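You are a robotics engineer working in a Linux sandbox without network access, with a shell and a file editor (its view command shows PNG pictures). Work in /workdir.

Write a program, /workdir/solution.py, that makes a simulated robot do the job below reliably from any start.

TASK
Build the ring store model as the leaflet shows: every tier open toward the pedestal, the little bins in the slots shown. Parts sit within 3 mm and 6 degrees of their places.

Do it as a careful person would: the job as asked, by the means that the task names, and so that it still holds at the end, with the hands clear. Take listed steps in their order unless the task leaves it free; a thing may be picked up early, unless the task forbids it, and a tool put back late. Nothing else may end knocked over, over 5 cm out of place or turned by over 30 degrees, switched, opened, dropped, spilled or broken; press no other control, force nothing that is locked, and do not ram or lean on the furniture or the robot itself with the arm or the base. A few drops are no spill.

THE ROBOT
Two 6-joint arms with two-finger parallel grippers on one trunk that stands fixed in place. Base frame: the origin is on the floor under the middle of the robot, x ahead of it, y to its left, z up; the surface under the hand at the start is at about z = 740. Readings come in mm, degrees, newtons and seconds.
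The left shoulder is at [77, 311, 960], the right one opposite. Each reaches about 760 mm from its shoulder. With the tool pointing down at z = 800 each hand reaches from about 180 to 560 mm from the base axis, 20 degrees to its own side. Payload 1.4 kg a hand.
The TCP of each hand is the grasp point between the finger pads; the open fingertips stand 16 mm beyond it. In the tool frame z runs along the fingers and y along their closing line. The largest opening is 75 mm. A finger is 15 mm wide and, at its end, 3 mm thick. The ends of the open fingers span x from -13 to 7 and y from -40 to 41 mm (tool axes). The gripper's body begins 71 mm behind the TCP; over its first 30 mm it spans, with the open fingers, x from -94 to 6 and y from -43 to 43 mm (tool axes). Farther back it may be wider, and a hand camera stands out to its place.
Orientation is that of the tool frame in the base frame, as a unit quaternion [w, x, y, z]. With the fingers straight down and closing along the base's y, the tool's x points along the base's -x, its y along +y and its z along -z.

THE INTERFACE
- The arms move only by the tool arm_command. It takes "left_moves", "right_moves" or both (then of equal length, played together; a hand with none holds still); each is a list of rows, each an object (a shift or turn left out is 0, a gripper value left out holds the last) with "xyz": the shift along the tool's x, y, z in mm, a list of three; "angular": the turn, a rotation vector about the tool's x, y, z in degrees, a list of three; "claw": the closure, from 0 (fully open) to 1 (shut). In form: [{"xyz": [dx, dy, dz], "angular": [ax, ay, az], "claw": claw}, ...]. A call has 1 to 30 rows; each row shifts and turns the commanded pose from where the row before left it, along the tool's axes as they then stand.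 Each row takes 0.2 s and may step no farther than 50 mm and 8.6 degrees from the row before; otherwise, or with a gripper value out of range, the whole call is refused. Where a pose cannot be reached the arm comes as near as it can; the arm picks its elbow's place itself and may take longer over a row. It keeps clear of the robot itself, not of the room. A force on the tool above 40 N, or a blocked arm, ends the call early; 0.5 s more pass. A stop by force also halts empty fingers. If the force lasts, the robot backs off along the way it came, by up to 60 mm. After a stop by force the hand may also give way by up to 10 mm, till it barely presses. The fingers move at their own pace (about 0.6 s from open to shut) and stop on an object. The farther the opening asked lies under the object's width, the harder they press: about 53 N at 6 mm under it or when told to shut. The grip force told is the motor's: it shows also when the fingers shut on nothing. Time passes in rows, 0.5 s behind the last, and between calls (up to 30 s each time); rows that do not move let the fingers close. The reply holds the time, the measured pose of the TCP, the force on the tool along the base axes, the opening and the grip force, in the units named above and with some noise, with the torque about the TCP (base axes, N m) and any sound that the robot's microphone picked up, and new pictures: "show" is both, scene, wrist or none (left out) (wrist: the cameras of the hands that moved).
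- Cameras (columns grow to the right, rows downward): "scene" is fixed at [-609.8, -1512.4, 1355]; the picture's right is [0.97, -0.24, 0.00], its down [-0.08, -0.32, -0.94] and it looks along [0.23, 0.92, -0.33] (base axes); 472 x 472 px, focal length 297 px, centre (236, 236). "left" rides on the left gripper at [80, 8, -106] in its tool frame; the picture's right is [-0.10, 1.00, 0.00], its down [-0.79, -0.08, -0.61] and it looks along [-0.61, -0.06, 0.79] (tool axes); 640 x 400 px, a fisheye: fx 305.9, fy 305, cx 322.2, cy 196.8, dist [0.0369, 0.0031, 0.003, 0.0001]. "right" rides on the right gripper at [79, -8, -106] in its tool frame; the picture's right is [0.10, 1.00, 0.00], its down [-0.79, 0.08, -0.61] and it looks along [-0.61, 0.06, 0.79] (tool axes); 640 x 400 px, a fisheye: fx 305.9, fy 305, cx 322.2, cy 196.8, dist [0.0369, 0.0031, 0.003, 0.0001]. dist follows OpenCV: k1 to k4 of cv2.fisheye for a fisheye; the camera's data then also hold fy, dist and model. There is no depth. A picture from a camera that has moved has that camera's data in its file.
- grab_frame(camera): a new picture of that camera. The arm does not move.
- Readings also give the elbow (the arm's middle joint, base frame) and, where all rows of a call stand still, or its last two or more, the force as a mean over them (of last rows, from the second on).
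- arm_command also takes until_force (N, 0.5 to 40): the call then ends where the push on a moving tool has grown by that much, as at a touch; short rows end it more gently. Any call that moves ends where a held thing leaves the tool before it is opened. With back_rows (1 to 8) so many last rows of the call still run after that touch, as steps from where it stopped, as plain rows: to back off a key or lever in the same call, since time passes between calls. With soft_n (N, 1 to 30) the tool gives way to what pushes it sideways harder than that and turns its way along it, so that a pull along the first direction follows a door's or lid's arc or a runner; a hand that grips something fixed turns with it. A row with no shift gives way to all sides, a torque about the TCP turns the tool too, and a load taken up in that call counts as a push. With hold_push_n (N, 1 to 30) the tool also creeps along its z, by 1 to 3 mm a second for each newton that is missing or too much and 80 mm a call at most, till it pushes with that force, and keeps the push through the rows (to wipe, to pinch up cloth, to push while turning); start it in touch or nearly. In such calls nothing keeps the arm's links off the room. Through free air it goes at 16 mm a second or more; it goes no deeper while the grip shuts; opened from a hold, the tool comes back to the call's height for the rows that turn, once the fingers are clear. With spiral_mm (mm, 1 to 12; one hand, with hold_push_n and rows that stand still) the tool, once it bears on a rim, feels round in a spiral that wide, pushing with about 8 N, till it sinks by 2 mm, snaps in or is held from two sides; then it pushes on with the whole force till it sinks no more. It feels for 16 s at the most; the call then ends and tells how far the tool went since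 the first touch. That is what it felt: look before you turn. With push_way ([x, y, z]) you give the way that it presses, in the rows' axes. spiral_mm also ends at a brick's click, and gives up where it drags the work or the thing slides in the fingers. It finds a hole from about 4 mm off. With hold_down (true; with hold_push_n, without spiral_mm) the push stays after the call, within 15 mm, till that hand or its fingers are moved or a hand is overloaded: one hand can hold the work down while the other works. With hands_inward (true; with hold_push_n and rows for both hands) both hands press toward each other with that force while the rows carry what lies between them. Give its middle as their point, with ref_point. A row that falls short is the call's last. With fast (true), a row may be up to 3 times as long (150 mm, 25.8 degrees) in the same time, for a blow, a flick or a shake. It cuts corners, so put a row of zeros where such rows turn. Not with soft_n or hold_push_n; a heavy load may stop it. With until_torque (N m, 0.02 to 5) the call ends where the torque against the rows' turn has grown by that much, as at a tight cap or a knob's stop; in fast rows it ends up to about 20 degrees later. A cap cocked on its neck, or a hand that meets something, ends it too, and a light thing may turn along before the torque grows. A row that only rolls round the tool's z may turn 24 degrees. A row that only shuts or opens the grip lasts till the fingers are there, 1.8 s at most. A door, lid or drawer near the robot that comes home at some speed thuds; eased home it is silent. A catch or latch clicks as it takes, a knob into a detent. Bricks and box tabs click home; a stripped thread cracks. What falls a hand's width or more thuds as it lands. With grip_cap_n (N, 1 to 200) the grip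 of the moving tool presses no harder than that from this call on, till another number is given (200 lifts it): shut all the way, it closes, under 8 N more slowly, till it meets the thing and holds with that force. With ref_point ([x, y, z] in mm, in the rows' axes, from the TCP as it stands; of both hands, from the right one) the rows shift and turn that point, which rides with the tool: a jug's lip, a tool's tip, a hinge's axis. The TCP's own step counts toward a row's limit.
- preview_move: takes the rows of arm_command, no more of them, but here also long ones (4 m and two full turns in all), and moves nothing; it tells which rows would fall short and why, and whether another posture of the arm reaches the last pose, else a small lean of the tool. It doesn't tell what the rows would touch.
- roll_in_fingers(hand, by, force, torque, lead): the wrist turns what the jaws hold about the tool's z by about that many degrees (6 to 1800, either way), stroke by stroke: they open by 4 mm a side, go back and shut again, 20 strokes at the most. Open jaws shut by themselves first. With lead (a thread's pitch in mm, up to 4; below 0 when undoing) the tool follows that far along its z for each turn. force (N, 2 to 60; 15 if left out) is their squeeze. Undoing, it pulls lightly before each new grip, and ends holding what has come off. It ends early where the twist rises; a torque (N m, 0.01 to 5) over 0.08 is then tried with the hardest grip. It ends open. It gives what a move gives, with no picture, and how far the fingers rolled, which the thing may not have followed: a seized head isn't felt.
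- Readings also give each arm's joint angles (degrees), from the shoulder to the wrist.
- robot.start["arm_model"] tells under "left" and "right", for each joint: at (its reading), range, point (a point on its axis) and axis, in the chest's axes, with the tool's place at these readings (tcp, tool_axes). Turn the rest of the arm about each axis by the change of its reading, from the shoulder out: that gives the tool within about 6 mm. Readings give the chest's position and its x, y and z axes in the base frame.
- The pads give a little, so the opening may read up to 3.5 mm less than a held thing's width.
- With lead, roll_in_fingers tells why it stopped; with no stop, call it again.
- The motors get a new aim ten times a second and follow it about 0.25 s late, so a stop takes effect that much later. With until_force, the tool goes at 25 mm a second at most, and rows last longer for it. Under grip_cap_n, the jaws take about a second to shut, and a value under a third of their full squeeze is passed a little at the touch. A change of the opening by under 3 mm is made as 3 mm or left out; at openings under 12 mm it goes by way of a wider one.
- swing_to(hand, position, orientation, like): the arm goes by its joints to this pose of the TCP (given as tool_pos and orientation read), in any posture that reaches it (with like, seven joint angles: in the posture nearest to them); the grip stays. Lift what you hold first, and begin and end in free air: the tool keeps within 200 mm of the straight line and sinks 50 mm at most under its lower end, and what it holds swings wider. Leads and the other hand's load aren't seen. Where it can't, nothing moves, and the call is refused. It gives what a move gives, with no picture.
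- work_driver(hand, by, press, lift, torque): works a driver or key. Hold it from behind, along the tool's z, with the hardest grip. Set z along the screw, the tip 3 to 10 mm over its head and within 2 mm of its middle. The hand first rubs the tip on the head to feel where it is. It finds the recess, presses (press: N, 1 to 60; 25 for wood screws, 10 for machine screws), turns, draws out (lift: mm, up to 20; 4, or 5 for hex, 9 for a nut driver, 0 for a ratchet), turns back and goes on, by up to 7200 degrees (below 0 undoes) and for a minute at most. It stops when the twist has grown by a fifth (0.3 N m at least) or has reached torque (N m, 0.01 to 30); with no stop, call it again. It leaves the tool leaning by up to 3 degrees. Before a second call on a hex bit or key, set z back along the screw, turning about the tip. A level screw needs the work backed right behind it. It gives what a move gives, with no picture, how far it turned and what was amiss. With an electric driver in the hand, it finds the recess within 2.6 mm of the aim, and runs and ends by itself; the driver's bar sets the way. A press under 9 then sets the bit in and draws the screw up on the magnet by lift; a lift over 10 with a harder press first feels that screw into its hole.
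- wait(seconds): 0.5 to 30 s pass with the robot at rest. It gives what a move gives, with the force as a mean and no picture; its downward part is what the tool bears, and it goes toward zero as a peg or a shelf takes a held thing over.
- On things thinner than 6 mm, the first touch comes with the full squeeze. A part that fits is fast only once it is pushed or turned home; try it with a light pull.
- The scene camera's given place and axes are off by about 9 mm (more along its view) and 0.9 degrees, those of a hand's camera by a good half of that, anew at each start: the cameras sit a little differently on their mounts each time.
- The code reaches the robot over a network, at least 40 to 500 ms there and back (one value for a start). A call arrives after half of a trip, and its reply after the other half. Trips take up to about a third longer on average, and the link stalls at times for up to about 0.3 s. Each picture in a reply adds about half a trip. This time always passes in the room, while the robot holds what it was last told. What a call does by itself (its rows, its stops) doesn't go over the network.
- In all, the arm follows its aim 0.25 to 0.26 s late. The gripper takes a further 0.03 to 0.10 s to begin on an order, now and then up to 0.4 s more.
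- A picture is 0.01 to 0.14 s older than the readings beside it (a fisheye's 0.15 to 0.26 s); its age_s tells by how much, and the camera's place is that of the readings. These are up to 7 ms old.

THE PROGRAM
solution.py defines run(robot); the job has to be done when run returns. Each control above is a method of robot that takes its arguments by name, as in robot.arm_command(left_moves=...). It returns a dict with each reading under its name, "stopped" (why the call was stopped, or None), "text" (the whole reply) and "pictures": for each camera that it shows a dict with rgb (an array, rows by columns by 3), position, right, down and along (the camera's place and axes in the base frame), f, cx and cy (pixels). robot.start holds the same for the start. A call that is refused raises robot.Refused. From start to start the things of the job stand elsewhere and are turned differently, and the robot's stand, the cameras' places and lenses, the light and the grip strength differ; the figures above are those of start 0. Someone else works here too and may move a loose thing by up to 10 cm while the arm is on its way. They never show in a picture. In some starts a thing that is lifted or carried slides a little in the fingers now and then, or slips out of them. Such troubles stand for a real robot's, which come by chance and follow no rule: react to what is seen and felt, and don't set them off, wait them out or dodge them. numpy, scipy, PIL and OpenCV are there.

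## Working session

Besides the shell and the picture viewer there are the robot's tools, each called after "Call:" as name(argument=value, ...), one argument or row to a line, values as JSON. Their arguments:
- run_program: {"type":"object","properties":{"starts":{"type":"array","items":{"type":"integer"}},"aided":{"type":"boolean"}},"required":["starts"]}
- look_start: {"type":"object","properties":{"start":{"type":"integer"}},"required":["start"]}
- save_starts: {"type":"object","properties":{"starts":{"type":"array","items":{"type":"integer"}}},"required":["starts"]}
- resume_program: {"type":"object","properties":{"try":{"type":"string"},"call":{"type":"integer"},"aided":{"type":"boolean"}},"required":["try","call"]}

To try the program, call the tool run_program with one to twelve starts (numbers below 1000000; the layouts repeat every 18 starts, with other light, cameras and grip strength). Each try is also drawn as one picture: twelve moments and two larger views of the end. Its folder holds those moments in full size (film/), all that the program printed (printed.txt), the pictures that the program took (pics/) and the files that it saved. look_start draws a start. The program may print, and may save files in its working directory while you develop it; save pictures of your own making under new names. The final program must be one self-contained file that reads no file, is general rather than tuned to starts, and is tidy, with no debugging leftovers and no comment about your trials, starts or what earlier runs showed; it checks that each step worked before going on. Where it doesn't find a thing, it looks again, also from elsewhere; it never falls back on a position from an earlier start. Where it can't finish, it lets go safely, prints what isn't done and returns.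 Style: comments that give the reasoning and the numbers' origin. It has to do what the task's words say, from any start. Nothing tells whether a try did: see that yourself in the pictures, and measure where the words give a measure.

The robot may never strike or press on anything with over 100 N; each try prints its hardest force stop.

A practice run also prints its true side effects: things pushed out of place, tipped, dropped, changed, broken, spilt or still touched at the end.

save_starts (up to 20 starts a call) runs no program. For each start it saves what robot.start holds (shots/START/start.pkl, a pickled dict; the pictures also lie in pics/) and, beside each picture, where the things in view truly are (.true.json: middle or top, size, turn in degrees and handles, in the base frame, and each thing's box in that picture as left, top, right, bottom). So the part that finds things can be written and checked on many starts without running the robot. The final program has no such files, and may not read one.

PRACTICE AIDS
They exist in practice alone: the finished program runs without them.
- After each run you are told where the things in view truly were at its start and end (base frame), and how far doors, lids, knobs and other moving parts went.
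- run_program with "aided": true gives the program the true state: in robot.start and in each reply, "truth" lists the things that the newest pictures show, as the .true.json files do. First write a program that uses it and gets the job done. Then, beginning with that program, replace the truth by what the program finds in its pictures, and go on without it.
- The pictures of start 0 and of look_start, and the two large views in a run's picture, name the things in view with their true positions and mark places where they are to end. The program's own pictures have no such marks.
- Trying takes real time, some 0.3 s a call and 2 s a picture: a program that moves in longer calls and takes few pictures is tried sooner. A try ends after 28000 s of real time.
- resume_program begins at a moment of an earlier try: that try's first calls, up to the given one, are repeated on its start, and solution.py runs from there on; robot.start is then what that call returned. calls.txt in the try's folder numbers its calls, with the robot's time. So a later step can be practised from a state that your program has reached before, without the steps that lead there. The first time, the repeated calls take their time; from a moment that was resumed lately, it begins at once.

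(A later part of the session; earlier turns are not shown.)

```bash
cd /workdir; cat src/55_plan.py
```

```text
# ---------------------------------------------------------------------------
# Planning: which arm takes a part, how, and by which way
# ---------------------------------------------------------------------------

HOVER = 60.0        # height from which the hand looks at a part before it comes down
LOW_HOVER = 32.0    # the least such height, at which the fingertips just clear the part
BIN_RISE = 58.0     # a bin has to come in over its tier's studs

# `hand` is the hand's pose in the part's frame. The fingers come down in the pose `pick` at the opening `entry`
# and meet the part at `width` on their way to `aim`: they either shut on it or spread against a bin's walls.
Grasp = namedtuple("Grasp", "hand pick entry width aim cost balls")


# Where a fallen part can be pinched: the closing line, the width, and x, y and z of points in its upright frame.
X, Y, Z = np.eye(3)
PINCHES = {"tier": [(X, 58, [0], (-16, 0, 16), (6, 20, 33)), (Y, 44, (-24.5, 24.5), [0], (10, 30)),
                    (Z, 39, (-24.5, 24.5), [0], [19.5])],
           "bin": [(X, 36, [0], (-19, 0, 19), [24]), (X, 33, [0], (-17, 0, 17), [8]),
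                   (Y, 55, (-10, 0, 10), [0], [24]), (Y, 52, (-9, 0, 9), [0], [8])],
           "beam": [(line, width, *on_beam(angle, [[x, 0, 9]]).T)
                    for angle, x in ((-35, 10), (-17.5, 0), (0, 0), (17.5, 0), (35, -10))
                    for line, width in ((Z, 18), (rot(2, angle)[:3, 1], 9))],
           "sign": [(X, 60, [0], [0], (5, 22, 38)), (Y, 5, (-21, 21), [0], [38]), (Z, 48, (-21, 21), [0], [24])],
           "pedestal": [(X, 31, [0], [0], [44]), (X, 22, [0], [0], (16, 30)), (X, 40, [0], [0], [1.2]),
                        (Z, 55, [0], [0], [27.5])],
           "figure": [(X, 18, [0], [-11.9], [66.8]), (X, 18, [0], [23.7], [72]), (Y, 48, [0], [4.2], [67]),
                      (X, 26, [0], [0], [16]), (Y, 26, [0], [0], [16]),
                      (unit(3 * Y + Z), 11, [0], [-5.4], [46.8]), (unit(9 * Z - 2 * Y), 6, [0], [8], [71.6])]}
# Leans from which a part falls back to rest: about half of what would tip it over, for the upright beam two thirds.
LEAN = {"tier": 24, "bin": 12, "beam": 44, "sign": 14, "pedestal": 20, "figure": 8,
        "beam on its back": 12, "beam on its front": 8}


def clear_of(shape, hand, opening):
    """Whether the open hand gets to a pose from straight above without touching the shape."""
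    balls = hand_balls(opening)
    points = apply(hand, balls[:, :3]) + np.arange(0, 66, 5)[:, None, None] * UP
    return (shape.depth(points.reshape(-1, 3)).reshape(-1, len(balls)) > balls[:, 3] + balls[:, 4]).all()


@lru_cache(maxsize=None)
def grasps_of(kind):
    grasps = []

    def add(point, yaws, pad, width, play, cost, pitches=(-30, -20, -10, 0, 10, 20, 25, 30, 35, 40, 45, 50), skew=0):
        """`pad(pitch)` is the point of the finger pads, in tool x and z, that goes to `point`.

        With a skew the hand comes down askew, and the closing fingers turn the part into line.
        """
        entry, aim = min(width + 2 * play, OPEN), 0 if play > 0 else width + 12
        for yaw, pitch, turn in product(yaws, pitches, {skew, -skew}):
            x, z = pad(pitch)
            hand, pick = (shift(*point) @ hand_down(yaw + a, pitch) @ shift(-x, 0, -z) for a in (0, turn))
            balls = hand_balls(entry, width).copy()
            if play < 0:    # what is inside the bin can touch nothing else
                balls[apply(hand, balls[:, :3])[:, 2] < 31, 3] = -50
            # Steep hands keep the camera clear of things and give it the better view.
            grasps.append(Grasp(hand, pick, entry, width, aim, cost + ((pitch - 10) / 45) ** 2, balls))

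    def tip(ahead):
        return lambda pitch: (-1 + ahead(pitch) * np.cos(pitch * RAD), 16 - ahead(pitch) * np.sin(pitch * RAD))

    far = (40, 45, 50)
    if kind == "tier":
        add((0, 0, 36), (90, -90), lambda pitch: (-7, 0), 58, 8, 0)
        for side in (-1, 1):
            add((0, 16 * side, 33), (-90 * side,), lambda pitch: (-3, 6), 58, 8, 0.8, far)
            add((24.5 * side, 0, 30), (0, 180), lambda pitch: (-3, 6), 44, 8, 0.8)
    elif kind == "bin":
        # A finger flares to one side, so its tip stands off the middle to leave equal room at the rim.
        add((0, 0, 14), (90, -90), tip(lambda pitch: 0.31 * pitch - 6), 16, -7.5, 0, range(-15, 46, 5))
        add((0, 0, 25), (90, -90), lambda pitch: (-3, 6), 37, 10, 1)
        add((0, 0, 25), (0, 180), lambda pitch: (-3, 6), 56, 9, 1)
        add((0, 0, 25), (90, -90), lambda pitch: (-3, 6), 37, 17, 2, far, skew=22)
    elif kind == "beam":
        for angle, x in ((-35, 18), (-35, 0), (-17.5, 0), (0, 0), (17.5, 0), (35, 0), (35, -18)):
            point = on_beam(angle, [x, 1.1 if angle % 35 else 0, 9])
            add(point, (angle, angle + 180), lambda pitch: (-1.5, 13), 9, 9, (abs(angle) + abs(x)) / 50)
            add(point + 4 * UP, (angle, angle + 180), lambda pitch: (-1.5, 13), 9, 22, 4, far, skew=30)
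    elif kind == "sign":
        add((0, 0, 38), (90, -90), lambda pitch: (-3, 6), 60, 7.5, 0)
        add((0, 0, 36), (0, 180), lambda pitch: (-3, 6), 5, 10, 0.7)
        add((0, 0, 36), (0, 180), lambda pitch: (-3, 6), 5, 22, 2, far, skew=25)
    elif kind == "pedestal":
        add((0, 0, 46), range(0, 360, 15), lambda pitch: (-3, 6), 31, 10, 0)
    elif kind == "figure":
        add((0, -11.9, 66.8), (90, -90), lambda pitch: (-4, 4), 18, 10, 0)
        add((0, 4.2, 67), (0, 180), lambda pitch: (-3, 6), 48, 8, 0.8)
        add((0, 24, 73), (-90,), lambda pitch: (-2, 8), 18, 10, 1.5, np.arange(25, 45, 1.5))    # reaches farthest
        add((0, -11.9, 66.8), (90, -90), lambda pitch: (-4, 4), 18, 22, 2, far, skew=20)
    else:
        part, rest = RESTS[kind]
        pitches = (-50, -45, -40, -35, -30, 0, 20, 30, 35, 37.5, 40, 42.5, 45, 47.5, 50, 55, 60)
        for line, width, *spots in PINCHES[part]:
            line = rest[:3, :3] @ line
            yaw = np.arctan2(line[1], line[0]) / RAD
            for x, y, z in apply(rest, list(product(*spots))) if abs(line[2]) < 0.2 else ():
                # 12 mm keep the fingertips well off the table; the higher the point, the freer the hand.
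                pinch = (x, y, max(z, min(12, z + 5.5))), (yaw + 90, yaw - 90), lambda pitch: (-1.5, 9), width
                cost = (SHAPES[kind].high[2] - z + 1.5 * abs(x) * (part == "beam")) / 50
                add(*pinch, 8 if part == "tier" else 10, cost, pitches)
                if width < 40 and part != "tier":
                    add(*pinch, 19, cost + 2, (30, 37.5, 42.5, 45), skew=25)
        grasps = [grasp for grasp in grasps if clear_of(SHAPES[kind], grasp.pick, grasp.entry)]
    return grasps


@lru_cache(maxsize=None)
def hand_balls(*openings):
    """Balls that fill the wrist and the hand at these openings: tool x, y, z, radius, and the room each needs."""
    balls = [(x, y, -70, 16, 7) for x in (-86, -58, -30, -3) for y in (-46, -16, 16, 46)]
    balls += [(-44, 0, -110, 33, 7), (-44, 0, -140, 33, 7), (-44, 0, -170, 42, 7)]
    balls += [(85, y, -113, 22, 7) for y in (-8, 8)] + [(55, 0, -115, 14, 7), (25, 0, -115, 14, 7)]
    for z, count in ((14.3, 2), (5, 3), (-5, 4), (-17, 4), (-30, 4), (-44, 5)):
        near, far, thick = (np.interp(-z, -FINGER_CUTS[:, 0], FINGER_CUTS[:, k]) for k in (1, 2, 3))
        for x, radius in np.linspace((near - thick / 2, thick / 2), (far + thick / 3, thick / 3), count):
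            balls += [(x, side * (opening / 2 + radius), z, radius, 2) for side in (-1, 1) for opening in openings]
    return np.array(balls)


class Room:
    """Distances to the table and to the things on it, each taken as solid from its top down.

    A pose that is clear of them is also clear all the way up from there.
    """

    LEVELS = TABLE_Z + np.r_[0:60:3, 60:160:4, 160:290:16].astype(np.float32)

    def __init__(self, things, low=(100, -850), high=(950, 750), cell=4.0):
        self.low, self.cell = np.array(low, float), cell
        self.size = np.ceil((np.array(high) - low) / cell).astype(int)
        tops = np.full(self.size, TABLE_Z, np.float32)
        for thing in things:
            planes = thing.shape.planes @ inverse(thing.pose)
            for corners, faces in zip(thing.shape.solids, thing.shape.faces):
                cells = self.cells(apply(thing.pose, corners))
                (i0, j0), (i1, j1) = cells.min(0), cells.max(0) + 1
                xy = self.low + cell * np.moveaxis(np.mgrid[i0:i1, j0:j1], 0, -1)
                up, free = planes[faces, 2], -xy @ planes[faces, :2].T - planes[faces, 3]
                z = (free + 0.5 * cell * np.sqrt(np.abs(1 - up * up))) / np.where(np.abs(up) < 1e-4, 1e-4, up)
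                top, bottom = z[..., up > -1e-4].min(-1), z[..., up <= -1e-4].max(-1)
                tops[i0:i1, j0:j1] = np.maximum(tops[i0:i1, j0:j1], np.where(top > bottom, top, 0))
        self.across = np.zeros((*self.size, len(self.LEVELS)), np.float32)
        for k, level in enumerate(self.LEVELS[:-1]):
            open_air = np.uint8(tops <= level + 0.5)
            self.across[..., k + 1] = cv2.distanceTransform(open_air, cv2.DIST_L2, 5).clip(0, 999) * cell

    @classmethod
    def about(cls, things, pose):
        """A finer one for the reach of a hand round one place."""
        near = [thing for thing in things if gap(thing.pose, pose) < 300 + thing.shape.radius]
        return cls(near, pose[:2, 3] - 300, pose[:2, 3] + 300, 2.0)

    def cells(self, points):
        return np.rint((points[..., :2] - self.low) / self.cell).astype(int).clip(0, self.size - 1)

    def distance(self, points):
        i, j = np.moveaxis(self.cells(points), -1, 0)
        above = (points[..., 2:].astype(np.float32) - self.LEVELS).clip(0)
        return np.sqrt((self.across[i, j] ** 2 + above ** 2).min(-1))


def body_distance(points):
    """Distance to the robot's own cross beam, shoulders and mast, at the size at which its controller avoids them."""
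    x, y, z = np.moveaxis(points, -1, 0)
    beam = np.linalg.norm(np.stack([x - 165, np.abs(y) - 505, z - 868]).clip(0), axis=0)
    shoulders = np.hypot((np.hypot(x - 60, np.abs(y) - 300) - 65).clip(0), (z - 980).clip(0))
    return np.minimum(np.minimum(beam, shoulders), np.hypot(x, y) - 70)


def leeway(arm, q, balls, room):
    """For joint angles: the least room that any ball has, as a multiple of what it must have."""
    def placed(T):
        return (balls[..., :3] @ T[..., :3, :3].swapaxes(-1, -2)) + T[..., None, :3, 3]

    true = placed(arm.hand_at(q))
    body = np.minimum(body_distance(true), body_distance(placed(tool_pose(arm.side, q))))
    return np.minimum((room.distance(true) - balls[..., 3]) / balls[..., 4], (body - balls[..., 3]) / 5).min(-1)


def rate(arm, hands, balls, rise, room):
    """Cost of each hand pose (by part pose and grasp): 0 is easy, infinite is impossible."""
    q = np.stack([arm.joints_for(hands), arm.joints_for(shift(0, 0, rise) @ hands)])
    slack, reached = joint_room(q).min(0), joint_room(q, LEAST_BEND).min(0) > 1
    costs = np.where(reached, (1 - slack / 25).clip(0) ** 2 + 4 * (slack < 1), np.inf)
    i, j = np.nonzero(reached)
    if room is not None and len(i):
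        free = leeway(arm, q[0, i, j], balls[j], room)
        costs[i, j] += np.where(free > 1, 1.5 * (1 - (free - 1) / 3).clip(0) ** 2, np.inf)
    return costs


def polar(side, turn, radius, z, pitch, twist):
    """A hand pose about the shoulder's axis; a turn above 0 swings it toward the robot's middle."""
    return shift(60, 300 * side, z) @ rot(2, -side * turn) @ shift(radius, 0, 0) @ hand_down(-side * twist, pitch)


def route(arm, goal, balls, room):
    """Corners of a way to the goal's joint readings: straight up, across by the joints and straight down."""
    ups = [arm.column(arm.hand_at(q), 200, 25) for q in (arm.links, goal)]
    # Drawn in to this posture, the hand and what it holds pass over the finished model.
    drawn_in = arm.joints_for(polar(arm.side, 0, 330, 1010, 5, 0))[1:4]
    # On the way the hand trails and cuts corners, so it needs more room than at rest.
    balls = np.c_[balls[:, :4], np.full(len(balls), 22)]

    def over_something(q):
        below = apply(arm.hand_at(q) @ arm.held, arm.load.shape.points[::8]) * [1, 1, 0] + (PLATE_Z + 30) * UP
        return room.distance(below).min() < 15

    # A load that may come to hang far down had better pass over nothing.
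    wary = arm.may_dangle and not over_something(goal)

    @lru_cache(maxsize=None)
    def free(a, b):
        q = np.linspace(a, b, int(np.abs(np.subtract(a, b)).max() / 1.5) + 2)
        room_left = leeway(arm, q, balls, room).min()
        return 0.6 * min(room_left, 1) if wary and over_something(q) else room_left

    ways = []
    for i, j in product((0, 1, 2, 4, 6, 8), repeat=2):
        a, b = ups[0][i], ups[1][j]
        over_a, over_b = (np.r_[q[0], drawn_in, q[4:]] for q in (a, b))
        for corners in ([a, b], [a, over_a, b], [a, over_b, b], [a, over_a, over_b, b]):
            length = 25 * (i + j) + 5 * np.linalg.norm(np.diff(corners, axis=0), axis=1).sum() + 30 * len(corners)
            ways.append((length, i, j, list(map(tuple, corners))))
    best = 0.25, None
    for _, i, j, corners in sorted(ways):
        room_left = min(free(a, b) for a, b in zip(corners, corners[1:]))
        if room_left > best[0] + 0.05:
            best = room_left, [*ups[0][1:i + 1], *np.repeat(corners, 2, 0)[:-1], *ups[1][j::-1]]
        if room_left > 1:
            break
    if best[1] is None:
        raise Setback(f"no free way for the {arm.name} arm")
    return best[1]


# A move leaves a thing at `goal` as this `kind`; `place` names a place on the model, or is None on the table.
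Move = namedtuple("Move", "cost thing arm grasp goal kind place")


def cheapest(moves):
    return min(moves, key=lambda move: move.cost)


def likeness(hands, other):
    """1 for hand poses that are turned as the other is, falling to 0 at 20 degrees from that."""
    return (1 - np.linalg.norm((hands - other)[..., :3, :3], axis=(-2, -1)) / 0.5).clip(0)


class Planner:
    """Chooses the next move. `things` is everything on the table, built or loose; `model` is what will stand."""

    def __init__(self, arms, things, model):
        self.arms, self.things, self.model = arms, things, model
        self.misfits = []       # the moves by which a part has not gone home
        # The table's edges are not measured; it is there wherever the kit lay.
        corners = np.vstack([apply(t.pose, t.shape.corners)[:, :2] for t in things if t.kind != "leaflet"])
        self.table = ConvexHull(corners).equations

    def without(self, *some):
        return [thing for thing in self.things if thing not in some]

    def options(self, grasps, poses, room, picking=False, rise=LOW_HOVER):
        """Costs by pose, arm and grasp."""
        hands = np.array([grasp.pick if picking else grasp.hand for grasp in grasps])
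        balls = np.array([grasp.balls for grasp in grasps])
        blocks = np.array_split(poses, 1 + len(poses) * len(grasps) // (1000 if room else 20000))      # to spare memory
        return np.vstack([np.stack([rate(arm, block[:, None] @ hands, balls, rise, room) for arm in self.arms], 1)
                          for block in blocks])

    def picks(self, thing, among=None):
        """Costs of picking a thing up, by arm and grasp; grasps like one that has failed cost more."""
        room, grasps = Room.about(among or self.without(thing), thing.pose), grasps_of(thing.kind)
        costs = self.options(grasps, thing.pose[None], room, True)[0] + [grasp.cost for grasp in grasps]
        for arm, failed in thing.failed:
            costs[self.arms.index(arm)] += 1.5 * likeness(np.array([grasp.hand for grasp in grasps]), failed.hand)
        return costs

    def building(self, loose, goals):
        """The best move toward having one of the loose things at one of the goals (poses by the place's name)."""
        kind, ends = loose[0].kind, []
        hands = np.array([grasp.hand for grasp in grasps_of(kind)])
        pitches = -np.arcsin(hands[:, 2, 0]) / RAD
        for place, goal in goals.items():
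            poses = goal @ rot(2, np.arange(0, 360, max(SYMMETRY.get(kind, 360), 15)))
            rise = BIN_RISE if kind == "bin" else LOW_HOVER
            costs = self.options(grasps_of(kind), poses, Room.about(self.things, goal), rise=rise)
            # A camera that looks straight down on a bin or the beam cannot tell its height, nor the beam's tilt.
            if kind == "bin":
                costs += 2.5 * (pitches < -7)
            elif kind == "beam":    # held off its middle, it can swing down onto the towers
                costs += 2.5 * (pitches < 5) + 10 * (pitches < -5) + 9 * (abs(hands[:, 0, 3]) > 25)
            for move in self.misfits:
                if move.place == place:
                    share = likeness(poses[:, None] @ hands, move.goal @ move.grasp.hand)
                    costs[:, self.arms.index(move.arm)] += 6 * share
            ends.append((costs.min(0), poses[costs.argmin(0)], kind, place))
        return self.best_move(loose, ends)

    def righting(self, thing):
        """The best move toward standing a fallen thing up.

        The hand can tip it by about a quarter turn at a time; set down with a lean, it falls the rest of the way.
        The beam can only be rolled toward one finger; to come upright, it is let go with room for that finger under it.
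        """
        room, grasps, ends = Room(self.without(thing) + self.model, cell=3.0), grasps_of(thing.kind), []
        lying, rolled = RESTS[thing.kind].pose, thing.part == "beam"
        for kind in KINDS[thing.part]:
            tilt, tip = tilt_of(RESTS[kind].pose), RESTS[kind].pose @ inverse(lying)
            if tilt > tilt_of(lying) - 45:
                continue
            spots = self.spots(kind, room, 50)
            for angle in np.linspace(0, LEAN.get(kind, LEAN[thing.part]), 3):
                lean = from_vector(np.r_[0, 0, 0, angle * unit(np.cross(tip[:3, 2], UP))])
                lean = raised(lean, 14 * (kind == "beam") - apply(lean, SHAPES[kind].corners)[:, 2].min())
                hands, shape = [lean @ tip @ grasp.hand for grasp in grasps], SHAPES[kind].placed(lean)
                some = [g for g, hand in enumerate(hands) if tilt_of(hand) > 115
                        and (rolled or abs(hand[2, 1]) < 0.2 and clear_of(shape, hand, grasps[g].entry))]
                costs = np.full((len(spots), 2, len(grasps)), np.inf)
                if some:
                    costs[..., some] = self.options([grasps[g] for g in some], spots @ lean @ tip, room)
                    costs += np.linalg.norm(spots[:, :2, 3] - thing.pose[:2, 3], axis=1)[:, None, None] / 600
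                    ends.append((costs.min(0) + angle / 15 + tilt / 30, spots[costs.argmin(0)] @ lean, kind, None))
        return self.best_move([thing], ends)

    def best_move(self, loose, ends):
        """Each of the `ends` has the costs and poses of setting a thing there (by arm and grasp), kind and place."""
        picks, moves = {thing: self.picks(thing) for thing in loose}, []
        for thing, (costs, poses, kind, place) in product(loose, ends):
            a, g = np.unravel_index((picks[thing] + costs).argmin(), costs.shape)
            moves.append(Move(picks[thing][a, g] + costs[a, g], thing, self.arms[a], grasps_of(thing.kind)[g],
                              poses[a, g], kind, place))
        best = cheapest(moves)
        if best.cost > 2.5:
            onward = np.min([end[0] for end in ends], 0)
            easiest = sorted(loose, key=lambda thing: picks[thing].min())[:3]
            best = cheapest([best] + [self.relay(thing, picks[thing], onward) for thing in easiest])
        if best.cost == np.inf:
            best = cheapest([best] + [move for thing in loose for move in self.clearing(thing)])
        return best

    def clearing(self, thing):
        """Moves that take a loose neighbour out of the hand's way to the thing."""
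        for other in self.without(thing):
            if other.loose and gap(other.pose, thing.pose) < 170 + other.shape.radius:
                if self.picks(thing, self.without(thing, other)).min() < np.inf:
                    yield self.relay(other, self.picks(other), 0, thing)

    def rescue(self):
        """A move for a loose thing that the growing model would put out of the hands' reach, if there is one."""
        fixed = [thing for thing in self.things if not thing.loose]
        for thing in self.without(*fixed):
            if gap(thing.pose, fixed[0].pose) < 350 and self.picks(thing, fixed + self.model).min() > 4:
                move = self.relay(thing, self.picks(thing), 0)
                if move.cost < np.inf:
                    return move
        return None

    def spots(self, kind, room, step=30):
        """Poses on the table with 25 mm of room all round."""
        shape, points = SHAPES[kind], grid((230, -640), (620, 600), step, TABLE_Z)
        turns = rot(2, np.arange(0, SYMMETRY.get(kind, 360), 15))
        poses = (np.array([shift(*point) for point in points])[:, None] @ turns).reshape(-1, 4, 4)
        outline = apply(poses, shape.corners[ConvexHull(shape.corners[:, :2]).vertices])
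        inner = apply(poses, shape.points[::len(shape.points) // 25])
        i, j = np.moveaxis(room.cells(np.concatenate([outline, inner], 1)), -1, 0)
        on_table = (outline[..., :2] @ self.table[:, :2].T + self.table[:, 2]).max((1, 2)) < 0
        return poses[on_table & (room.across[i, j, 1].min(1) > 25)]

    def relay(self, thing, picks, onward, shunned=None):
        """A move to a spot on the table from which the thing can be taken in a better way."""
        room, grasps = Room(self.without(thing) + self.model, cell=3.0), grasps_of(thing.kind)
        poses = self.spots(thing.kind, room, 30 if thing.kind == thing.part else 60)
        if shunned:
            poses = poses[np.linalg.norm(poses[:, :2, 3] - shunned.pose[:2, 3], axis=1) > 200 + thing.shape.radius]
        onward = onward + np.array([grasp.cost for grasp in grasps])
        extra = 1 + thing.moves / 2 + np.linalg.norm(poses[:, :2, 3] - thing.pose[:2, 3], axis=1) / 600
        # Reach alone is quick to rate; only the best spots are then checked for room.
        for check in (None, room):
            costs = self.options(grasps, poses, check)
            # Where no spot serves at once, one that can be taken in many ways leads on to another.
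            variety = 12 - 4 * np.isfinite(costs).mean((1, 2))
            total = (costs + picks).min((1, 2)) + np.minimum((costs + onward).min((1, 2)), variety) + extra
            best = np.argsort(total)[:120]
            poses, costs, total, extra = poses[best], costs[best], total[best], extra[best]
        a, g = np.unravel_index((costs[0] + picks).argmin(), picks.shape)
        return Move(total[0], thing, self.arms[a], grasps[g], poses[0], thing.kind, None)

    def refuge(self, arm):
        """A spot to set down what an arm holds; as the last choice, the one that it came from."""
        room = Room(self.without(arm.load) + self.model, cell=3.0)
        poses = self.spots(arm.load.kind, room)
        costs = rate(arm, poses[:, None] @ inverse(arm.held), arm.grasp.balls[None], LOW_HOVER, room)[:, 0]
        costs += np.linalg.norm(poses[:, :2, 3] - arm.hand[:2, 3], axis=1) / 600
        return poses[costs.argmin()] if np.isfinite(costs).any() else arm.origin

    def views(self, point, count, distance=170, pitch=0):
        """Up to `count` empty arms and joint readings that show a point from different sides, at about this pitch."""
        arms = [arm for arm in self.arms if not arm.load]
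        yaws, pitches = np.array(list(product(range(0, 360, 20), (-15, 0, 15, 30, 45)))).T
        hands = shift(*point) @ hand_down(yaws, pitches) @ shift(-10, 0, -distance)
        balls = hand_balls(OPEN) + [0, 0, 0, 15, 0]
        room = Room(self.things)
        costs = np.array([rate(arm, hands[:, None], balls[None], 0, room)[:, 0] for arm in arms])
        costs += np.abs(pitches - pitch) / 45
        for _ in range(count):
            a, i = np.unravel_index(costs.argmin(), costs.shape)
            if costs[a, i] < np.inf:
                yield arms[a], arms[a].joints_for(hands[i])
            costs += 3 * (1 - np.abs(wrap(yaws - yaws[i])) / 100).clip(0)
```

```bash
cd /workdir; head -290 src/60_task.py
```

```text
# ---------------------------------------------------------------------------
# The job
# ---------------------------------------------------------------------------

# Hand poses as arguments of polar(). Between them, the two arms' survey poses show all of the table
# that is in reach, and they vary each joint enough to tell its errors from the others'.
PARK = (-50, 300, 1000, 5, 0)
SURVEY = np.array([(-50, 300, 930, 0, 35), (0, 240, 930, 0, 0), (50, 280, 930, 0, -10), (62, 400, 930, 5, -40),
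                   (48, 450, 900, 5, -70), (38, 480, 940, 15, 0), (30, 440, 900, 0, 65), (15, 390, 940, 5, 20),
                   (0, 500, 950, 20, 10), (-22, 420, 940, 8, 40)])
SURVEY_CHANGES = np.array([(0, 0, 0, 0, 0), (6, -30, 35, 0, -20), (-6, -15, 20, 5, 20)])      # for further rounds
TABLE_LOW, TABLE_HIGH = (170, -760), (820, 650)

# For each kind: the squeeze (N) that holds it unharmed; the height over its seat at which it is lined up without
# touching anything; the height at which it has to be in line, as its pegs take hold; and the distance aside within
# which it can only be down if they are in its holes, whatever the picture reads: a wide foot would rest on them.
Handling = namedtuple("Handling", "squeeze clear catch astray")
HANDLING = {"tier": Handling(20, 11, 4, 4), "bin": Handling(8, 44, 16, 4), "beam": Handling(25, 14, 4, 4),
            "sign": Handling(15, 11, 4, 7), "pedestal": Handling(15, 14, 7, 7), "figure": Handling(15, 13, 6, 7)}
PLAY = 1.2          # mm that a part may be out of line and still slide home
PLACED = 1.6        # mm that a bin should stand aside at most: the task allows 3, and the measure can be 1 off
PRESS = 3.5         # mm commanded past a seat; the arm gives 1.3 N a mm, so this presses with about 5 N
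SLIDE = 20.0        # mm that a part may slide down in the fingers before it leaves them
SEATED = 2.6        # a part that is home reads under 2 mm high all round, one that rests on a peg 3.5 mm or more
CLOSE = 1.3         # a close picture must match this many times better than a distant one


def feet_of(kind):
    return SHAPES[kind].corners[SHAPES[kind].corners[:, 2] < 0.1]


class Offset:
    """How far a part is off a goal: the mean `shift` and `height` of its underside, and the most of either."""

    def __init__(self, kind, goal, pose):
        E = inverse(goal) @ pose
        E = E @ rot(2, wrap(yaw_of(E), SYMMETRY.get(kind, 360)) - yaw_of(E))
        moved = apply(E, feet_of(kind)) - feet_of(kind)
        self.shift, self.height = goal[:2, :2] @ moved[:, :2].mean(0), moved[:, 2].mean()
        self.aside, self.highest = np.linalg.norm(moved[:, :2], axis=1).max(), moved[:, 2].max()
        self.distance, self.turn = np.linalg.norm(self.shift), np.linalg.norm(to_vector(E)[3:])


class Fitting:
    """Sets a held part into its place. Each picture shows both it and the model, so the arm's errors cancel."""

    def __init__(self, builder, arm, place):
        self.builder, self.arm, self.place, self.site = builder, arm, place, np.eye(4)
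        self.kind, self.handling = arm.load.kind, HANDLING[arm.load.kind]
        if arm.may_dangle:
            # Hanging down, it would sweep the towers over; so it comes round them and is checked beside them first.
            near_side = np.sign(apply(inverse(place), (arm.shoulder + arm.hand[:3, 3]) / 2)[1])
            builder.check_load(self.hover(place @ shift(0, 110 * near_side, 0)), builder.items(arm.load))
        self.measure(self.hover(place))

    def hover(self, place):
        """Takes a picture from so high that the part is clear even if it has slid or swung on the way."""
        arm = self.arm
        droop = -apply(inverse(arm.held) @ arm.swung(), feet_of(self.kind))[:, 2].min()
        return self.builder.hover(arm, place @ inverse(arm.held), min(self.handling.clear + 20, 50) + max(SLIDE, droop))

    def goal(self, aside, height):
        return shift(*aside, height) @ self.site @ self.place

    def measure(self, picture):
        builder, arm = self.builder, self.arm
        builder.check_load(picture, builder.items(arm.load, move=self.site))
        self.site = builder.sight_site(picture, self.place, [(arm.load.shape, picture.hand @ arm.held)], self.site)
        return Offset(self.kind, self.site @ self.place, picture.hand @ arm.held)

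    def line_up(self, hand, rise, within):
        self.arm.line_up(hand, rise, within, apply(self.arm.held, feet_of(self.kind)))
        return self.measure(self.arm.command([self.arm.aim], look=True))

    def onto_pegs(self):
        """Pegs do not guide a part that is out of line, so it only goes down when the picture says that it will fit."""
        arm, (_, clear, catch, astray) = self.arm, self.handling
        misses = waits = 0
        for attempt in range(20):
            # In case the pictures mislead, each miss moves the aim on along a sunflower's spiral.
            aside = 0.5 * np.sqrt(misses) * rot(2, 137.5 * misses)[:2, 0]
            q = arm.sunk(arm.joints_for(self.goal(aside, catch) @ inverse(arm.held)), catch - clear)
            off = self.line_up(arm.hand_at(q), 14 if attempt else 20, 0.8 * PLAY)
            landing = arm.hand_at(arm.sunk(arm.links, off.height - catch)) @ arm.held
            if Offset(self.kind, self.goal(aside, catch), landing).aside > PLAY * (1.1 + waits / 6):
                waits += 1
                continue
            off = self.measure(arm.sink(off.height + PRESS, look=True))
            if off.highest > SEATED and off.aside < 2 * PLAY:       # in line, but friction has taken up the press
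                off = self.measure(arm.sink(min(off.height, 4) + PRESS / 2, look=True))
            # A view can overstate the height; after several misses, the look from above has to decide.
            if off.highest < SEATED + min(misses, 5) / 4 and off.aside < astray:
                return True
            misses, waits = misses + 1, 0
            arm.follow([arm.sunk(arm.links, off.height - clear - 10)], 4)
        return False

    def into_tier(self):
        """A bin comes straight down between the posts; it is checked while its rim is still above them."""
        arm, (_, clear, catch, _) = self.arm, self.handling
        aside = np.zeros(2)
        for attempt in range(12):
            above = self.line_up(self.goal(aside, clear) @ inverse(arm.held), 14, PLAY)
            if np.linalg.norm(above.shift - aside) > 2 * PLAY * (1 + attempt / 6):
                continue
            off = self.measure(arm.lower(above.height - catch, look=True))
            if off.distance < PLACED + attempt / 7:
                # A pressed bin jumps aside when let go. With its rim past the posts' tops, 8 mm up, it can drop.
                off = self.measure(arm.lower(off.height + 0.5, look=True))
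                if off.highest < 6 and off.distance < PLACED + attempt / 7:
                    return True
            aside += 0.6 * (above.shift - off.shift - aside)        # the next try allows for its drift on the way down
            arm.lift(clear + 10 - off.height)
        return False


@contextmanager
def mending(*worse):
    """Reports a setback, and goes on after the block."""
    try:
        yield
    except (Setback, *worse) as setback:
        print(f"Setback: {setback}.")


class Builder:
    """Builds the model; `things` is all that is known to be on the table, the base first."""

    def __init__(self, robot):
        self.arms = [Arm(robot, name) for name in SIDES]
        self.things, self.steps = [], []
        self.base = self.planner = None

    def items(self, *but, move=np.eye(4)):
        return [(thing.shape, move @ thing.pose) for thing in self.things if thing not in but]

    def count(self, part):
        return sum(thing.part == part for thing in self.things)

    # --- Moving about ---

    def travel(self, arm, q, **options):
        """Takes an arm, with what it holds, to these joint readings; the other one first gets out of the way."""
        for other in self.arms:
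            if other is not arm:
                self.park(other)
        return self.go(arm, q, **options)

    def go(self, arm, q, opening=None, look=False):
        balls = hand_balls(round(arm.width if opening is None else opening))
        if arm.load:
            holds = np.array([arm.held, arm.held @ shift(0, 0, -SLIDE / 2), arm.swung()])
            points = apply(holds, arm.load.shape.points[::len(arm.load.shape.points) // 60]).reshape(-1, 3)
            balls = np.vstack([balls, np.c_[points, np.full((len(points), 2), 3)]])
        room = Room([thing for thing in self.things if thing is not arm.load])
        return arm.follow(route(arm, q, balls, room), opening=opening, look=look)

    def park(self, arm):
        q = arm.joints_for(polar(arm.side, *PARK))
        if np.abs(arm.q - q).max() > 10:
            self.go(arm, q)

    def hover(self, arm, hand, height, **options):
        """Goes to a height over a hand pose and takes a picture."""
        return self.travel(arm, arm.column(hand, height, 4)[-1], look=True, **options)

    # --- Looking ---

    def look_round(self, change):
        pictures = []
        for arm in self.arms:
            for pose in SURVEY + change:
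                with mending():
                    pictures.append(arm.follow([arm.joints_for(polar(arm.side, *pose))], look=True))
            arm.follow([arm.joints_for(polar(arm.side, *PARK))])
        return pictures

    def survey(self):
        """Calibrates the arms on the base, reads the bin plan and finds the parts."""
        for arm in self.arms:
            arm.swing(arm.joints_for(polar(arm.side, *PARK)))
        pictures, sightings = [], []
        for change in SURVEY_CHANGES:
            new = self.look_round(change)
            pictures += new
            fingers = min(calibrate_eye(arm, [p for p in pictures if p.arm is arm]) for arm in self.arms)
            sightings += filter(None, map(sight_base, new))
            plan = read_bin_plan(sightings)
            seen = min(sum(sighting.picture.arm is arm for sighting in sightings) for arm in self.arms)
            if fingers > 0.55 and seen > 1 and plan is not None:
                break
        else:
            raise Failed("the cameras do not show the base with its bin plan")
        self.base = Thing("base", levelled(max(sightings, key=lambda s: s.count).pose, PLATE_Z), sightings)
        self.things.append(self.base)
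        calibrate(self.arms, self.things, pictures)
        self.steps = leaflet_steps(plan)
        y = self.base.pose[1, 3]
        self.things += find(["leaflet"], 1, pictures, self.things, (540, y - 120), (900, y + 120))
        self.take_stock(sum(self.steps, []), pictures)

    def take_stock(self, places, pictures):
        """Finds a part for each place. The coloured ones come first: once known, they cannot be taken for grey ones."""
        needed = {kind: sum(place.kind == kind for place in places)
                  for kind in ("bin", "beam", "figure", "tier", "sign", "pedestal")}
        mirages = []
        for wider in (0, 20, 20):       # a faint part only turns up among many guesses
            old = len(self.things)
            for kind, count in needed.items():
                if lacking := count - self.count(kind):
                    found = find([kind], count + wider, pictures, self.things + mirages, TABLE_LOW, TABLE_HIGH)
                    self.things += found[:lacking]
            if len(self.things) > old:
                calibrate(self.arms, self.things, pictures)
            self.planner = Planner(self.arms, self.things, [Thing(p.kind, self.base.pose @ p.pose) for p in places])
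            # From afar, clutter can pass for a part; the one that is missed in its stead would be in the way.
            for thing in self.things[old:]:
                doubtful = len(thing.sightings) < 3 or thing.match < 1.5 * LOOKS[thing.kind].least
                if doubtful and not self.confirm(thing):
                    self.things.remove(thing)
                    mirages.append(thing)
        for kind, count in needed.items():
            while self.count(kind) < count and self.seek(kind):
                pass

    def pictures_of(self, point, count, **options):
        for arm, q in self.planner.views(point, count, **options):
            with mending():
                yield self.travel(arm, q, opening=OPEN, look=True)

    def confirm(self, thing):
        """Whether a close look, from one side or another, shows a thing where it is thought to be."""
        with mending():
            return any(self.sight(picture, thing, 8) for picture in self.pictures_of(thing.pose[:3, 3], 3))
        return True

    def seek(self, part, near=None):
        """Looks all over the table for one more part. One that was lost `near` a point may also have fallen."""
        points = [(point, 2) for point in grid((300, -600), (660, 600), 170, TABLE_Z)]
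        kinds, levels = [part], [TABLE_Z]
        if near is not None:
            points = [(np.r_[near[:2], TABLE_Z], 4)] + sorted(points, key=lambda p: np.linalg.norm(p[0] - near))
            kinds, levels = KINDS[part], [TABLE_Z, PLATE_Z]

        def best(pictures, point, reach):
            found = pictures and find(kinds, 1, pictures, self.things, point[:2] - reach, point[:2] + reach, levels)
            return found[0] if found else None

        for point, count in points:
            pictures = list(self.pictures_of(point, count))
            # From above, a part is easily taken for one that lies another way; slanting views tell them apart.
            if thing := best(pictures, point, 160):
                point = thing.pose[:3, 3]
                thing = best([*pictures, *self.pictures_of(point, 3, distance=130, pitch=30)], point, 50)
            if thing and len(thing.sightings) > 1 and thing.match > CLOSE * LOOKS[thing.kind].least:
                if part == "beam":
                    tell_underside(thing)
                self.things.append(thing)
                return thing
        return None

    def seek_base(self):
        """Looks for the base again; whatever stands on it has moved along."""
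        built = [thing for thing in self.things if thing.place]
        items = [(thing.shape, inverse(self.base.pose) @ thing.pose) for thing in built]
        sightings = [sight_base(picture, items) for picture in self.pictures_of(self.base.pose[:3, 3], 4, distance=230)]
        if best := max(filter(None, sightings), key=lambda sighting: sighting.count, default=None):
            move = levelled(best.pose, PLATE_Z) @ inverse(self.base.pose)
            for thing in [self.base] + built + self.planner.model:
                thing.pose = move @ thing.pose
        self.base.lost = False

    def sight(self, picture, thing, off):
        """Corrects a loose thing's pose from a close picture, if that shows it within `off` mm of where it was."""
        # A wide search can be led off by a like part nearby, so a narrow one competes.
        tries = [(0, 2.5), (0, off)] + [(180, off)] * (thing.kind == "tier" and off > 5)
        fits = [(Sighting(picture, thing.kind, thing.pose @ rot(2, turn), self.items(thing), span), turn)
                for turn, span in tries]
        best, turn = max(fits, key=lambda fit: fit[0].match)
        # A part that is still thought to be there after a setback may just be faint against the table.
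        if best.match < (1 if thing.failed else CLOSE) * LOOKS[thing.kind].least:
            return False
        thing.pose = best.pose
        if turn:
            raise Setback("a tier stands the other way round")
        return True

    def expect(self, picture, thing, off):
```

```bash
cd /workdir; tail -n +291 src/60_task.py
```

```text
        thing.lost = not self.sight(picture, thing, off)
        if thing.lost:
            raise Setback(f"a {thing.part} is not where it was")

    def sight_load(self, picture, others):
        """Corrects the held part's pose in the hand, where it may have slid. Returns whether it shows."""
        arm, hand = picture.arm, picture.hand
        kind, shape, least = arm.load.kind, arm.load.shape, LOOKS[arm.load.kind].least

        def fitted(pose, trust):
            pose = track(picture, [(shape, pose)], others, hand, (2, 1, 2, 0.7, 2, 0.7), (3, 2, 2)).move @ pose
            return trust * match(picture, kind, pose, others), pose

        # Fit upon fit can creep along the line of sight, so the earlier ones compete as the start.
        arm.holds.append(arm.held)
        start = max(arm.holds[::1 + len(arm.holds) // 6] + [arm.held],
                    key=lambda held: match(picture, kind, hand @ held, others))
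        fits = [fitted(hand @ start, 1.05)]
        slid = [shift(x, 0, z) @ start for z, x in product((0, SLIDE / 2, SLIDE), (0, SLIDE / 2, -SLIDE / 2))]
        for n, held in enumerate(slid[:1] + [arm.swung(share) for share in (0.4, 0.7, 1)] + slid[1:]):
            pose = hand @ held
            move = search(picture, [(shape, pose)], others, hand, (6, 2, 6, 0, 9, 0), (1, 1, 1, 1, 1.5, 1))[0]
            fits.append(fitted(move @ pose, 0.9 if n else 1))
            best, pose = max(fits, key=lambda fit: fit[0])
            if best > CLOSE * least:
                break
        if best > least:
            arm.held = inverse(hand) @ pose
        return best > least

    def sight_site(self, picture, goal, others, site=np.eye(4)):
        """How the model as built so far lies in this picture, as a move from where it is thought to be."""
        def built(move):
            return [(thing.shape, move @ thing.pose) for thing in self.things if thing.place or thing is self.base]

        fits = []
        for span in (6, 15):
            spans, steps = (span, span, 2 * (span // 3), 0, 0, 0), (1.2, 1.2, 2, 1, 1, 1)
            move = search(picture, built(site), others, site @ goal, spans, steps)[0] @ site
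            move = track(picture, built(move), others, move @ goal, (3, 3, 3, 0.5, 0.5, 0.5), (4, 3, 2)).move @ move
            fits.append((Edges(picture, built(move), others).match("grey"), move))
            if fits[-1][0] > 0.45:
                break
        # Right fits match by 0.43 or more, those that are far off by under 0.2.
        best, move = max(fits, key=lambda fit: fit[0])
        if best < 0.33:
            self.base.lost = True
            raise Setback("the model does not show where it was")
        return move

    # --- Picking and placing ---

    def pick(self, arm, thing, grasp):
        allowance = np.zeros(3)
        for attempt in range(4):
            self.expect(self.hover(arm, thing.pose @ grasp.pick, HOVER, opening=grasp.entry), thing, 8)
            goal = shift(*allowance) @ thing.pose @ grasp.pick
            arm.line_up(raised(goal, LOW_HOVER), HOVER - LOW_HOVER, 1.5)
            picture = arm.lower((arm.hand - goal)[2, 3], look=True)
            self.sight(picture, thing, 4)       # from down here, a neighbour may hide the part
            miss = (thing.pose @ grasp.pick - picture.hand)[:3, 3]
            if np.linalg.norm(miss) < 4 + attempt / 2:
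                break
            allowance = (allowance + miss / 2).clip(-3, 3)      # part of a miss comes again the next time
        else:
            raise Setback(f"the fingers do not get round the {thing.part}")
        arm.grip(grasp.aim, grip_cap_n=HANDLING[thing.part].squeeze)
        # The pads give by up to 3.5 mm; a bin's walls meet tapered fingers wider apart the less deep they stand.
        if abs(arm.width - grasp.width) > (4.2 if thing.kind == thing.part and not grasp.aim else 7):
            arm.grip(grasp.entry)
            raise Setback(f"the fingers did not get hold of the {thing.part}")
        # Closing fingers centre the part between them, and turn it into line.
        arm.load, arm.grasp, arm.holds = thing, grasp, []
        arm.held = inverse(picture.hand) @ thing.pose @ grasp.pick @ inverse(grasp.hand)
        arm.held[1, 3] = inverse(grasp.hand)[1, 3]
        arm.lift(25)
        self.check_grip(arm)

    def check_grip(self, arm):
        """Fingers that have got to their aim are empty."""
        if abs(arm.width - arm.grasp.aim) < 1.3:
            thing, arm.load = arm.load, None
            thing.pose, thing.lost = levelled(arm.hand @ arm.held, TABLE_Z), True
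            raise Setback(f"the {thing.part} has slipped out of the fingers")

    def check_load(self, picture, others):
        self.check_grip(picture.arm)
        if not self.sight_load(picture, others):
            raise Setback(f"the {picture.arm.load.part} does not show in the fingers")

    def release(self, arm):
        """Lets go, and looks at the part from above."""
        # With the press taken off the shoulder, the hand does not drop when the fingers open.
        arm.command([arm.aim - SHOULDER * (arm.aim - arm.q - arm.sag)])
        arm.load.pose, arm.load = arm.hand @ arm.held, None
        arm.grip(arm.grasp.entry)
        if abs(arm.hand[2, 1]) > 0.5:       # the lower finger has to be drawn out from under the part
            arm.follow([arm.joints_for(arm.hand @ shift(0, 0, -35))], 8)
        return arm.lift(45, look=True)

    def set_down(self, arm, spot):
        thing = arm.load
        picture = self.hover(arm, spot @ inverse(arm.held), 30 + SLIDE)
        self.check_grip(arm)
        self.sight_load(picture, self.items(thing))
        arm.line_up(raised(spot, 10) @ inverse(arm.held), 30, 3)
        arm.lower((arm.hand @ arm.held - spot)[2, 3] + PRESS)
        picture = self.release(arm)
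        thing.pose = levelled(thing.pose, TABLE_Z)
        self.expect(picture, thing, 10)

    def sits(self, picture, thing, goal, site, tries):
        """Whether a part that has been let go sits in its place; if it does not, its pose is corrected."""
        site = self.sight_site(picture, goal, [thing.item], site)
        place, others = site @ goal, self.items(thing, move=site)
        sighting = Sighting(picture, thing.kind, place, others, 5)
        thing.lost = sighting.match < LOOKS[thing.kind].least
        if thing.lost:
            raise Setback(f"the {thing.kind} is not where it was put")
        off = Offset(thing.kind, place, sighting.pose)
        # From up here, heights are less sure than with the part in the fingers, the small bin's least of all.
        down = off.highest < (5 if thing.kind == "bin" else SEATED + 0.6)
        good = down and off.distance < HANDLING[thing.kind].astray and off.turn < 4
        if good and thing.kind == "bin":
            # No pegs hold a bin. Now that it is known to stand on the rails, the picture tells twice as well where.
            pose = place @ levelled(inverse(place) @ sighting.pose, 0)
            pose = track(picture, [(thing.shape, pose)], others, pose, (3, 3, 0.3, 0.2, 0.2, 4), (5, 3, 2)).move @ pose
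            good = Offset(thing.kind, place, pose).distance < PLACED + 0.3 * (tries - 1)
        thing.pose = goal if good else inverse(site) @ sighting.pose
        return good

    def carry(self, move):
        arm, thing = move.arm, move.thing
        turn = RESTS[thing.kind].pose @ inverse(RESTS[move.kind].pose)
        self.pick(arm, thing, move.grasp)
        arm.held, arm.origin, thing.kind = arm.held @ turn, thing.pose @ turn, move.kind
        if move.place is None:
            thing.failed, thing.moves = [], thing.moves + 1
            return self.set_down(arm, move.goal)
        for tries in (1, 2, 3):
            fitting = Fitting(self, arm, move.goal)
            if not (fitting.into_tier() if thing.kind == "bin" else fitting.onto_pegs()):
                break
            if self.sits(self.release(arm), thing, move.goal, fitting.site, tries):
                thing.place = move.place
                return
            self.pick(arm, thing, move.grasp)
        self.planner.misfits.append(move)
        raise Setback(f"the {move.place} does not go home")

    def empty(self, arm):
        """Takes a hand clear, and sets down on the table what it holds."""
        for _ in range(4):
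            with mending():
                arm.lift(HOVER / 2)
                if self.base.lost:
                    self.seek_base()
                if arm.load:
                    self.check_grip(arm)
                    self.set_down(arm, self.planner.refuge(arm))
                return
        raise Failed(f"the {arm.name} hand does not get clear")

    def attempt(self, move):
        """Carries out a move. After a setback the hand is empty again and all is where it is thought to be."""
        with mending():
            return self.carry(move)
        move.thing.failed.append((move.arm, move.grasp))
        # A thing that keeps going wrong may not be what it seemed.
        move.thing.lost |= len(move.thing.failed) % 2 == 0
        self.empty(move.arm)
        self.find_lost()

    def find_lost(self):
        for thing in [thing for thing in self.things if thing.lost]:
            near, thing.lost = thing.pose[:3, 3], False
            # Where a thing has gone wrong again and again, clutter may have passed for it. Is there another?
            if len(thing.failed) == 4 and self.seek(thing.part, near):
                self.things.remove(thing)
            elif near[2] < PLATE_Z - 4 or not self.confirm(thing):      # a search would miss it up on the model
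                self.things.remove(thing)
                found = self.seek(thing.part, near)
                if not found:
                    raise Failed(f"a {thing.part} is nowhere to be found on the table")
                if gap(found.pose, thing.pose) < 20:
                    found.failed = thing.failed

    def missing(self, places):
        return [place for place in places if not any(thing.place == place.name for thing in self.things)]

    def next_move(self, part, places):
        """A fallen part is stood up at once, before the growing model can get in the way."""
        loose = [thing for thing in self.things if thing.loose]
        for thing in loose:
            if thing.kind != thing.part and (move := self.planner.righting(thing)).cost < np.inf:
                return move
        standing = [thing for thing in loose if thing.kind == part]
        goals = {place.name: self.base.pose @ place.pose for place in places}
        if standing and (move := self.planner.building(standing, goals)).cost < np.inf:
            return move
        return None

    def build(self):
        for _ in range(6):
            if move := self.planner.rescue():
                self.attempt(move)
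            else:
                break
        for step in filter(None, self.steps):
            part = step[0].kind
            for _ in range(12 + 4 * len(step)):
                if not self.missing(step):
                    break
                if move := self.next_move(part, self.missing(step)):
                    self.attempt(move)
                elif not self.seek(part):
                    raise Failed(f"there is no {part} that a hand can take and set in")
            if self.missing(step):
                raise Failed(f"a {part} could not be set in")
        for arm in self.arms:
            self.park(arm)

    def let_go(self):
        """Leaves the hands empty and clear; a part that has no better place is lowered till it touches."""
        for arm in self.arms:
            with mending(Failed):
                self.empty(arm)
            with mending():
                if arm.load:
                    arm.follow(arm.column(arm.hand, TABLE_Z - (arm.hand @ arm.held)[2, 3], 8)[1:], 8, until_force=12)
            with mending():
                if arm.load:
                    self.release(arm)
                self.park(arm)


def run(robot):
    builder = Builder(robot)
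    try:
        builder.survey()
        builder.build()
    except (Failed, Setback, robot.Refused) as trouble:
        print(f"Stopped: {trouble}.")
        with mending(robot.Refused):
            builder.let_go()
    missing = [place.name for step in builder.steps for place in builder.missing(step)]
    if builder.steps and not missing:
        print("The ring store is built.")
    else:
        print(f"Not done: {', '.join(missing) or 'the whole model'}.")
```

```bash
cd /workdir; cat dev/replay.py; echo -----; cat dev/drop.py | tail -n +1 | head -120; echo ----; cat dev/dev.py | head -120; nproc; free -g
```

```text
exec(open('/workdir/dev/dev.py').read())
from PIL import Image
_st=pickle.load(open('/workdir/shots/0/start.pkl','rb'))
def recs(d): return pickle.load(open(f'/workdir/runs/{d}/rec.pkl','rb'))
@lru_cache(None)
def index(d): return [(f[:-5],np.array(json.load(open(f))['position']),int(os.path.basename(f).split('_')[0])) for f in glob.glob(f'/workdir/runs/{d}/pics/*t.json')]
def repic(d,e):
    f=min(index(d),key=lambda x:np.linalg.norm(x[1]-(e.get('given') or e['pose'][:3,3]))+(0 if 'given' in e else .5*abs(x[2]-e['call']*1.11)))[0]
    j=json.load(open(f+'.json')); a=Arm(Fake(_st),e['h']); a.eye=e['eye']; a.width=e['w']
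    a.reply={'pictures':{e['h']:dict(j,rgb=np.array(Image.open(f+'.png').convert('RGB')))}}
    p=Picture(a); p.pose=e['pose']; return p
-----
exec(open('/workdir/dev/hooks.py').read())
def drops(b):
    rng=np.random.default_rng(int(abs(b.base.pose[0,3])*1000))
    steps=b.steps; n=int(rng.choice([0,1,3])); b.steps=steps[:n]; b.build(); b.steps=steps
    done=[]; used=[]
    for i in range(40):
        if len(done)>=9: break
        loose=[t for t in b.things if t.loose and t not in used and all(np.linalg.norm(t.pose[:2,3]-d[:2])>130 for d in done)]
        if not loose: break
        w=np.array([{'tier':2,'bin':1.3}.get(t.kind,1.) for t in loose]); t=loose[rng.choice(len(loose),p=w/w.sum())]
        costs=b.planner.picks(t)+[3*(not np.allclose(g.hand,g.pick) or g.aim>0) for g in grasps_of(t.kind)]
        if costs.min()>2.5: continue
        a,g=np.unravel_index(costs.argmin(),costs.shape); arm,g=b.arms[a],grasps_of(t.kind)[g]; goal=None
        for k in range(60):
            u=rng.random(); others=[o for o in b.things if o.loose and o is not t]
            if u<.4:
                e=rng.uniform(-1,1,2); j=rng.integers(2); e[j]=np.sign(e[j]); P=apply(b.base.pose,[*(e*[140,110]+rng.normal(0,6,2)),0]); what='edge'
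            elif u<.85:
                o=others[rng.integers(len(others))]; P=o.pose[:3,3]+[*rng.uniform(-32,32,2),o.shape.high[2]]; what='on '+o.kind
            else:
                P=apply(b.base.pose,[*rng.uniform(-1,1,2)*[120,90],0]); what='plate'
            if any(np.linalg.norm(P[:2]-d[:2])<140 for d in done): continue
            poses=shift(*P+rng.uniform(35,80)*UP)@rot(2,rng.permutation(360)[:24])@rot(0,rng.normal(0,12))
            c=rate(arm,poses[:,None]@g.hand[None],g.balls[None],20,Room(b.planner.without(t)))[:,0]
            if c.min()<1 and Room(b.planner.without(t)).distance(apply(poses[c.argmin()],t.shape.points)).min()>12: goal=poses[c.argmin()]; break
        if goal is None: continue
        try:
            b.pick(arm,t,g); b.travel(arm,arm.joints_for(goal@inverse(arm.held)))
        except Setback as e:
            log('setback',e); b.empty(arm); used.append(t); continue
        arm.grip(min(g.entry+12,75)); arm.load=None; b.things.remove(t)
        try: arm.lift(50)
        except Setback: pass
        P=np.r_[goal[:2,3],TABLE_Z]; truths=[]
        def views(P,*a,**k):
            for p in b.pictures_of(P,*a,**k):
                rec(b,p,'drop',n=len(done),part=t.kind,near=P,what=what,truth=(lambda x:x['things'] if isinstance(x,dict) else x)(p.arm.reply.get('truth')))
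        views(P,4,distance=190)
        T=[x for x in REC[-1]['truth'] or [] if t.kind.replace('figure','arm') in x['name'] and all(np.linalg.norm(np.array(x['centre'][:2])-apply(o.pose,o.shape.centre)[:2])>9 for o in b.things if o.kind==t.kind)]
        if T: P=np.r_[min(T,key=lambda x:np.linalg.norm(np.array(x['centre'][:2])-P[:2]))['centre'][:2],TABLE_Z]
        views(P,3,distance=145,pitch=30)
        log('DROP',len(done),t.kind,what,goal[:3,3].round(),P,[(x['centre'],x['tilt']) for x in T]); done.append(P)
def run(robot): dev_run(robot,then=drops)
----
import os; os.environ["OMP_NUM_THREADS"]=os.environ["OPENBLAS_NUM_THREADS"]="1"
import glob,pickle,json,sys,os,time
for _f in sorted(glob.glob('/workdir/src/[1-9]*.py')): exec(compile(open(_f).read(),_f,'exec'))
exec(open('/workdir/dev/draw.py').read())
class Fake:
    def __init__(s,r): s.start=r
def truth(s):
    th={}
    for f in glob.glob(f'/workdir/shots/{s%18}/pics/*.true.json'):
        for t in json.load(open(f))['things']: th[(t['name'],tuple(t['centre']))]=t
    out=[]
    for t in th.values():
        k=t['name'].split()[1]; T=upright(*t['centre'][:2],PLATE_Z if k=='base' else TABLE_Z,t['yaw'])
        out.append((k,T@shift(0,5.5,0) if k=='tier' else T))
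    return out
def loadsurvey(d):
    L=pickle.load(open(d+'/survey.pkl','rb')); st=pickle.load(open('/workdir/shots/0/start.pkl','rb')); arms={h:Arm(Fake(st),h) for h in SIDES}
    def pic(e):
        a=arms[e['h']]; a.q=e['q']; a.aim=e['q']+e['lag']; a.width=e['w']; a.reply={'pictures':{e['h']:e['pic']}}; return Picture(a)
    P=[pic(e) for e in L[2:]]
    for a in arms.values(): a.eyescore=calibrate_eye(a,[p for p in P if p.arm is a])
    return arms,P
SURV={int(d.split('start')[1]):d for d in sorted(glob.glob('/workdir/runs/*')) if os.path.exists(d+'/survey.pkl')}
def calibrated(s):
    arms,P=loadsurvey(SURV[s]); arms=list(arms.values()); S=[x for x in map(sight_base,P) if x]
    base=Thing('base',levelled(max(S,key=lambda x:x.count).pose,PLATE_Z),S); m=calibrate(arms,[base],P); return arms,P,base,m
cv2.setNumThreads(1)
2
               total        used        free      shared  buff/cache   available
Mem:               3           0           3           0           0           3
Swap:              0           0           0
```

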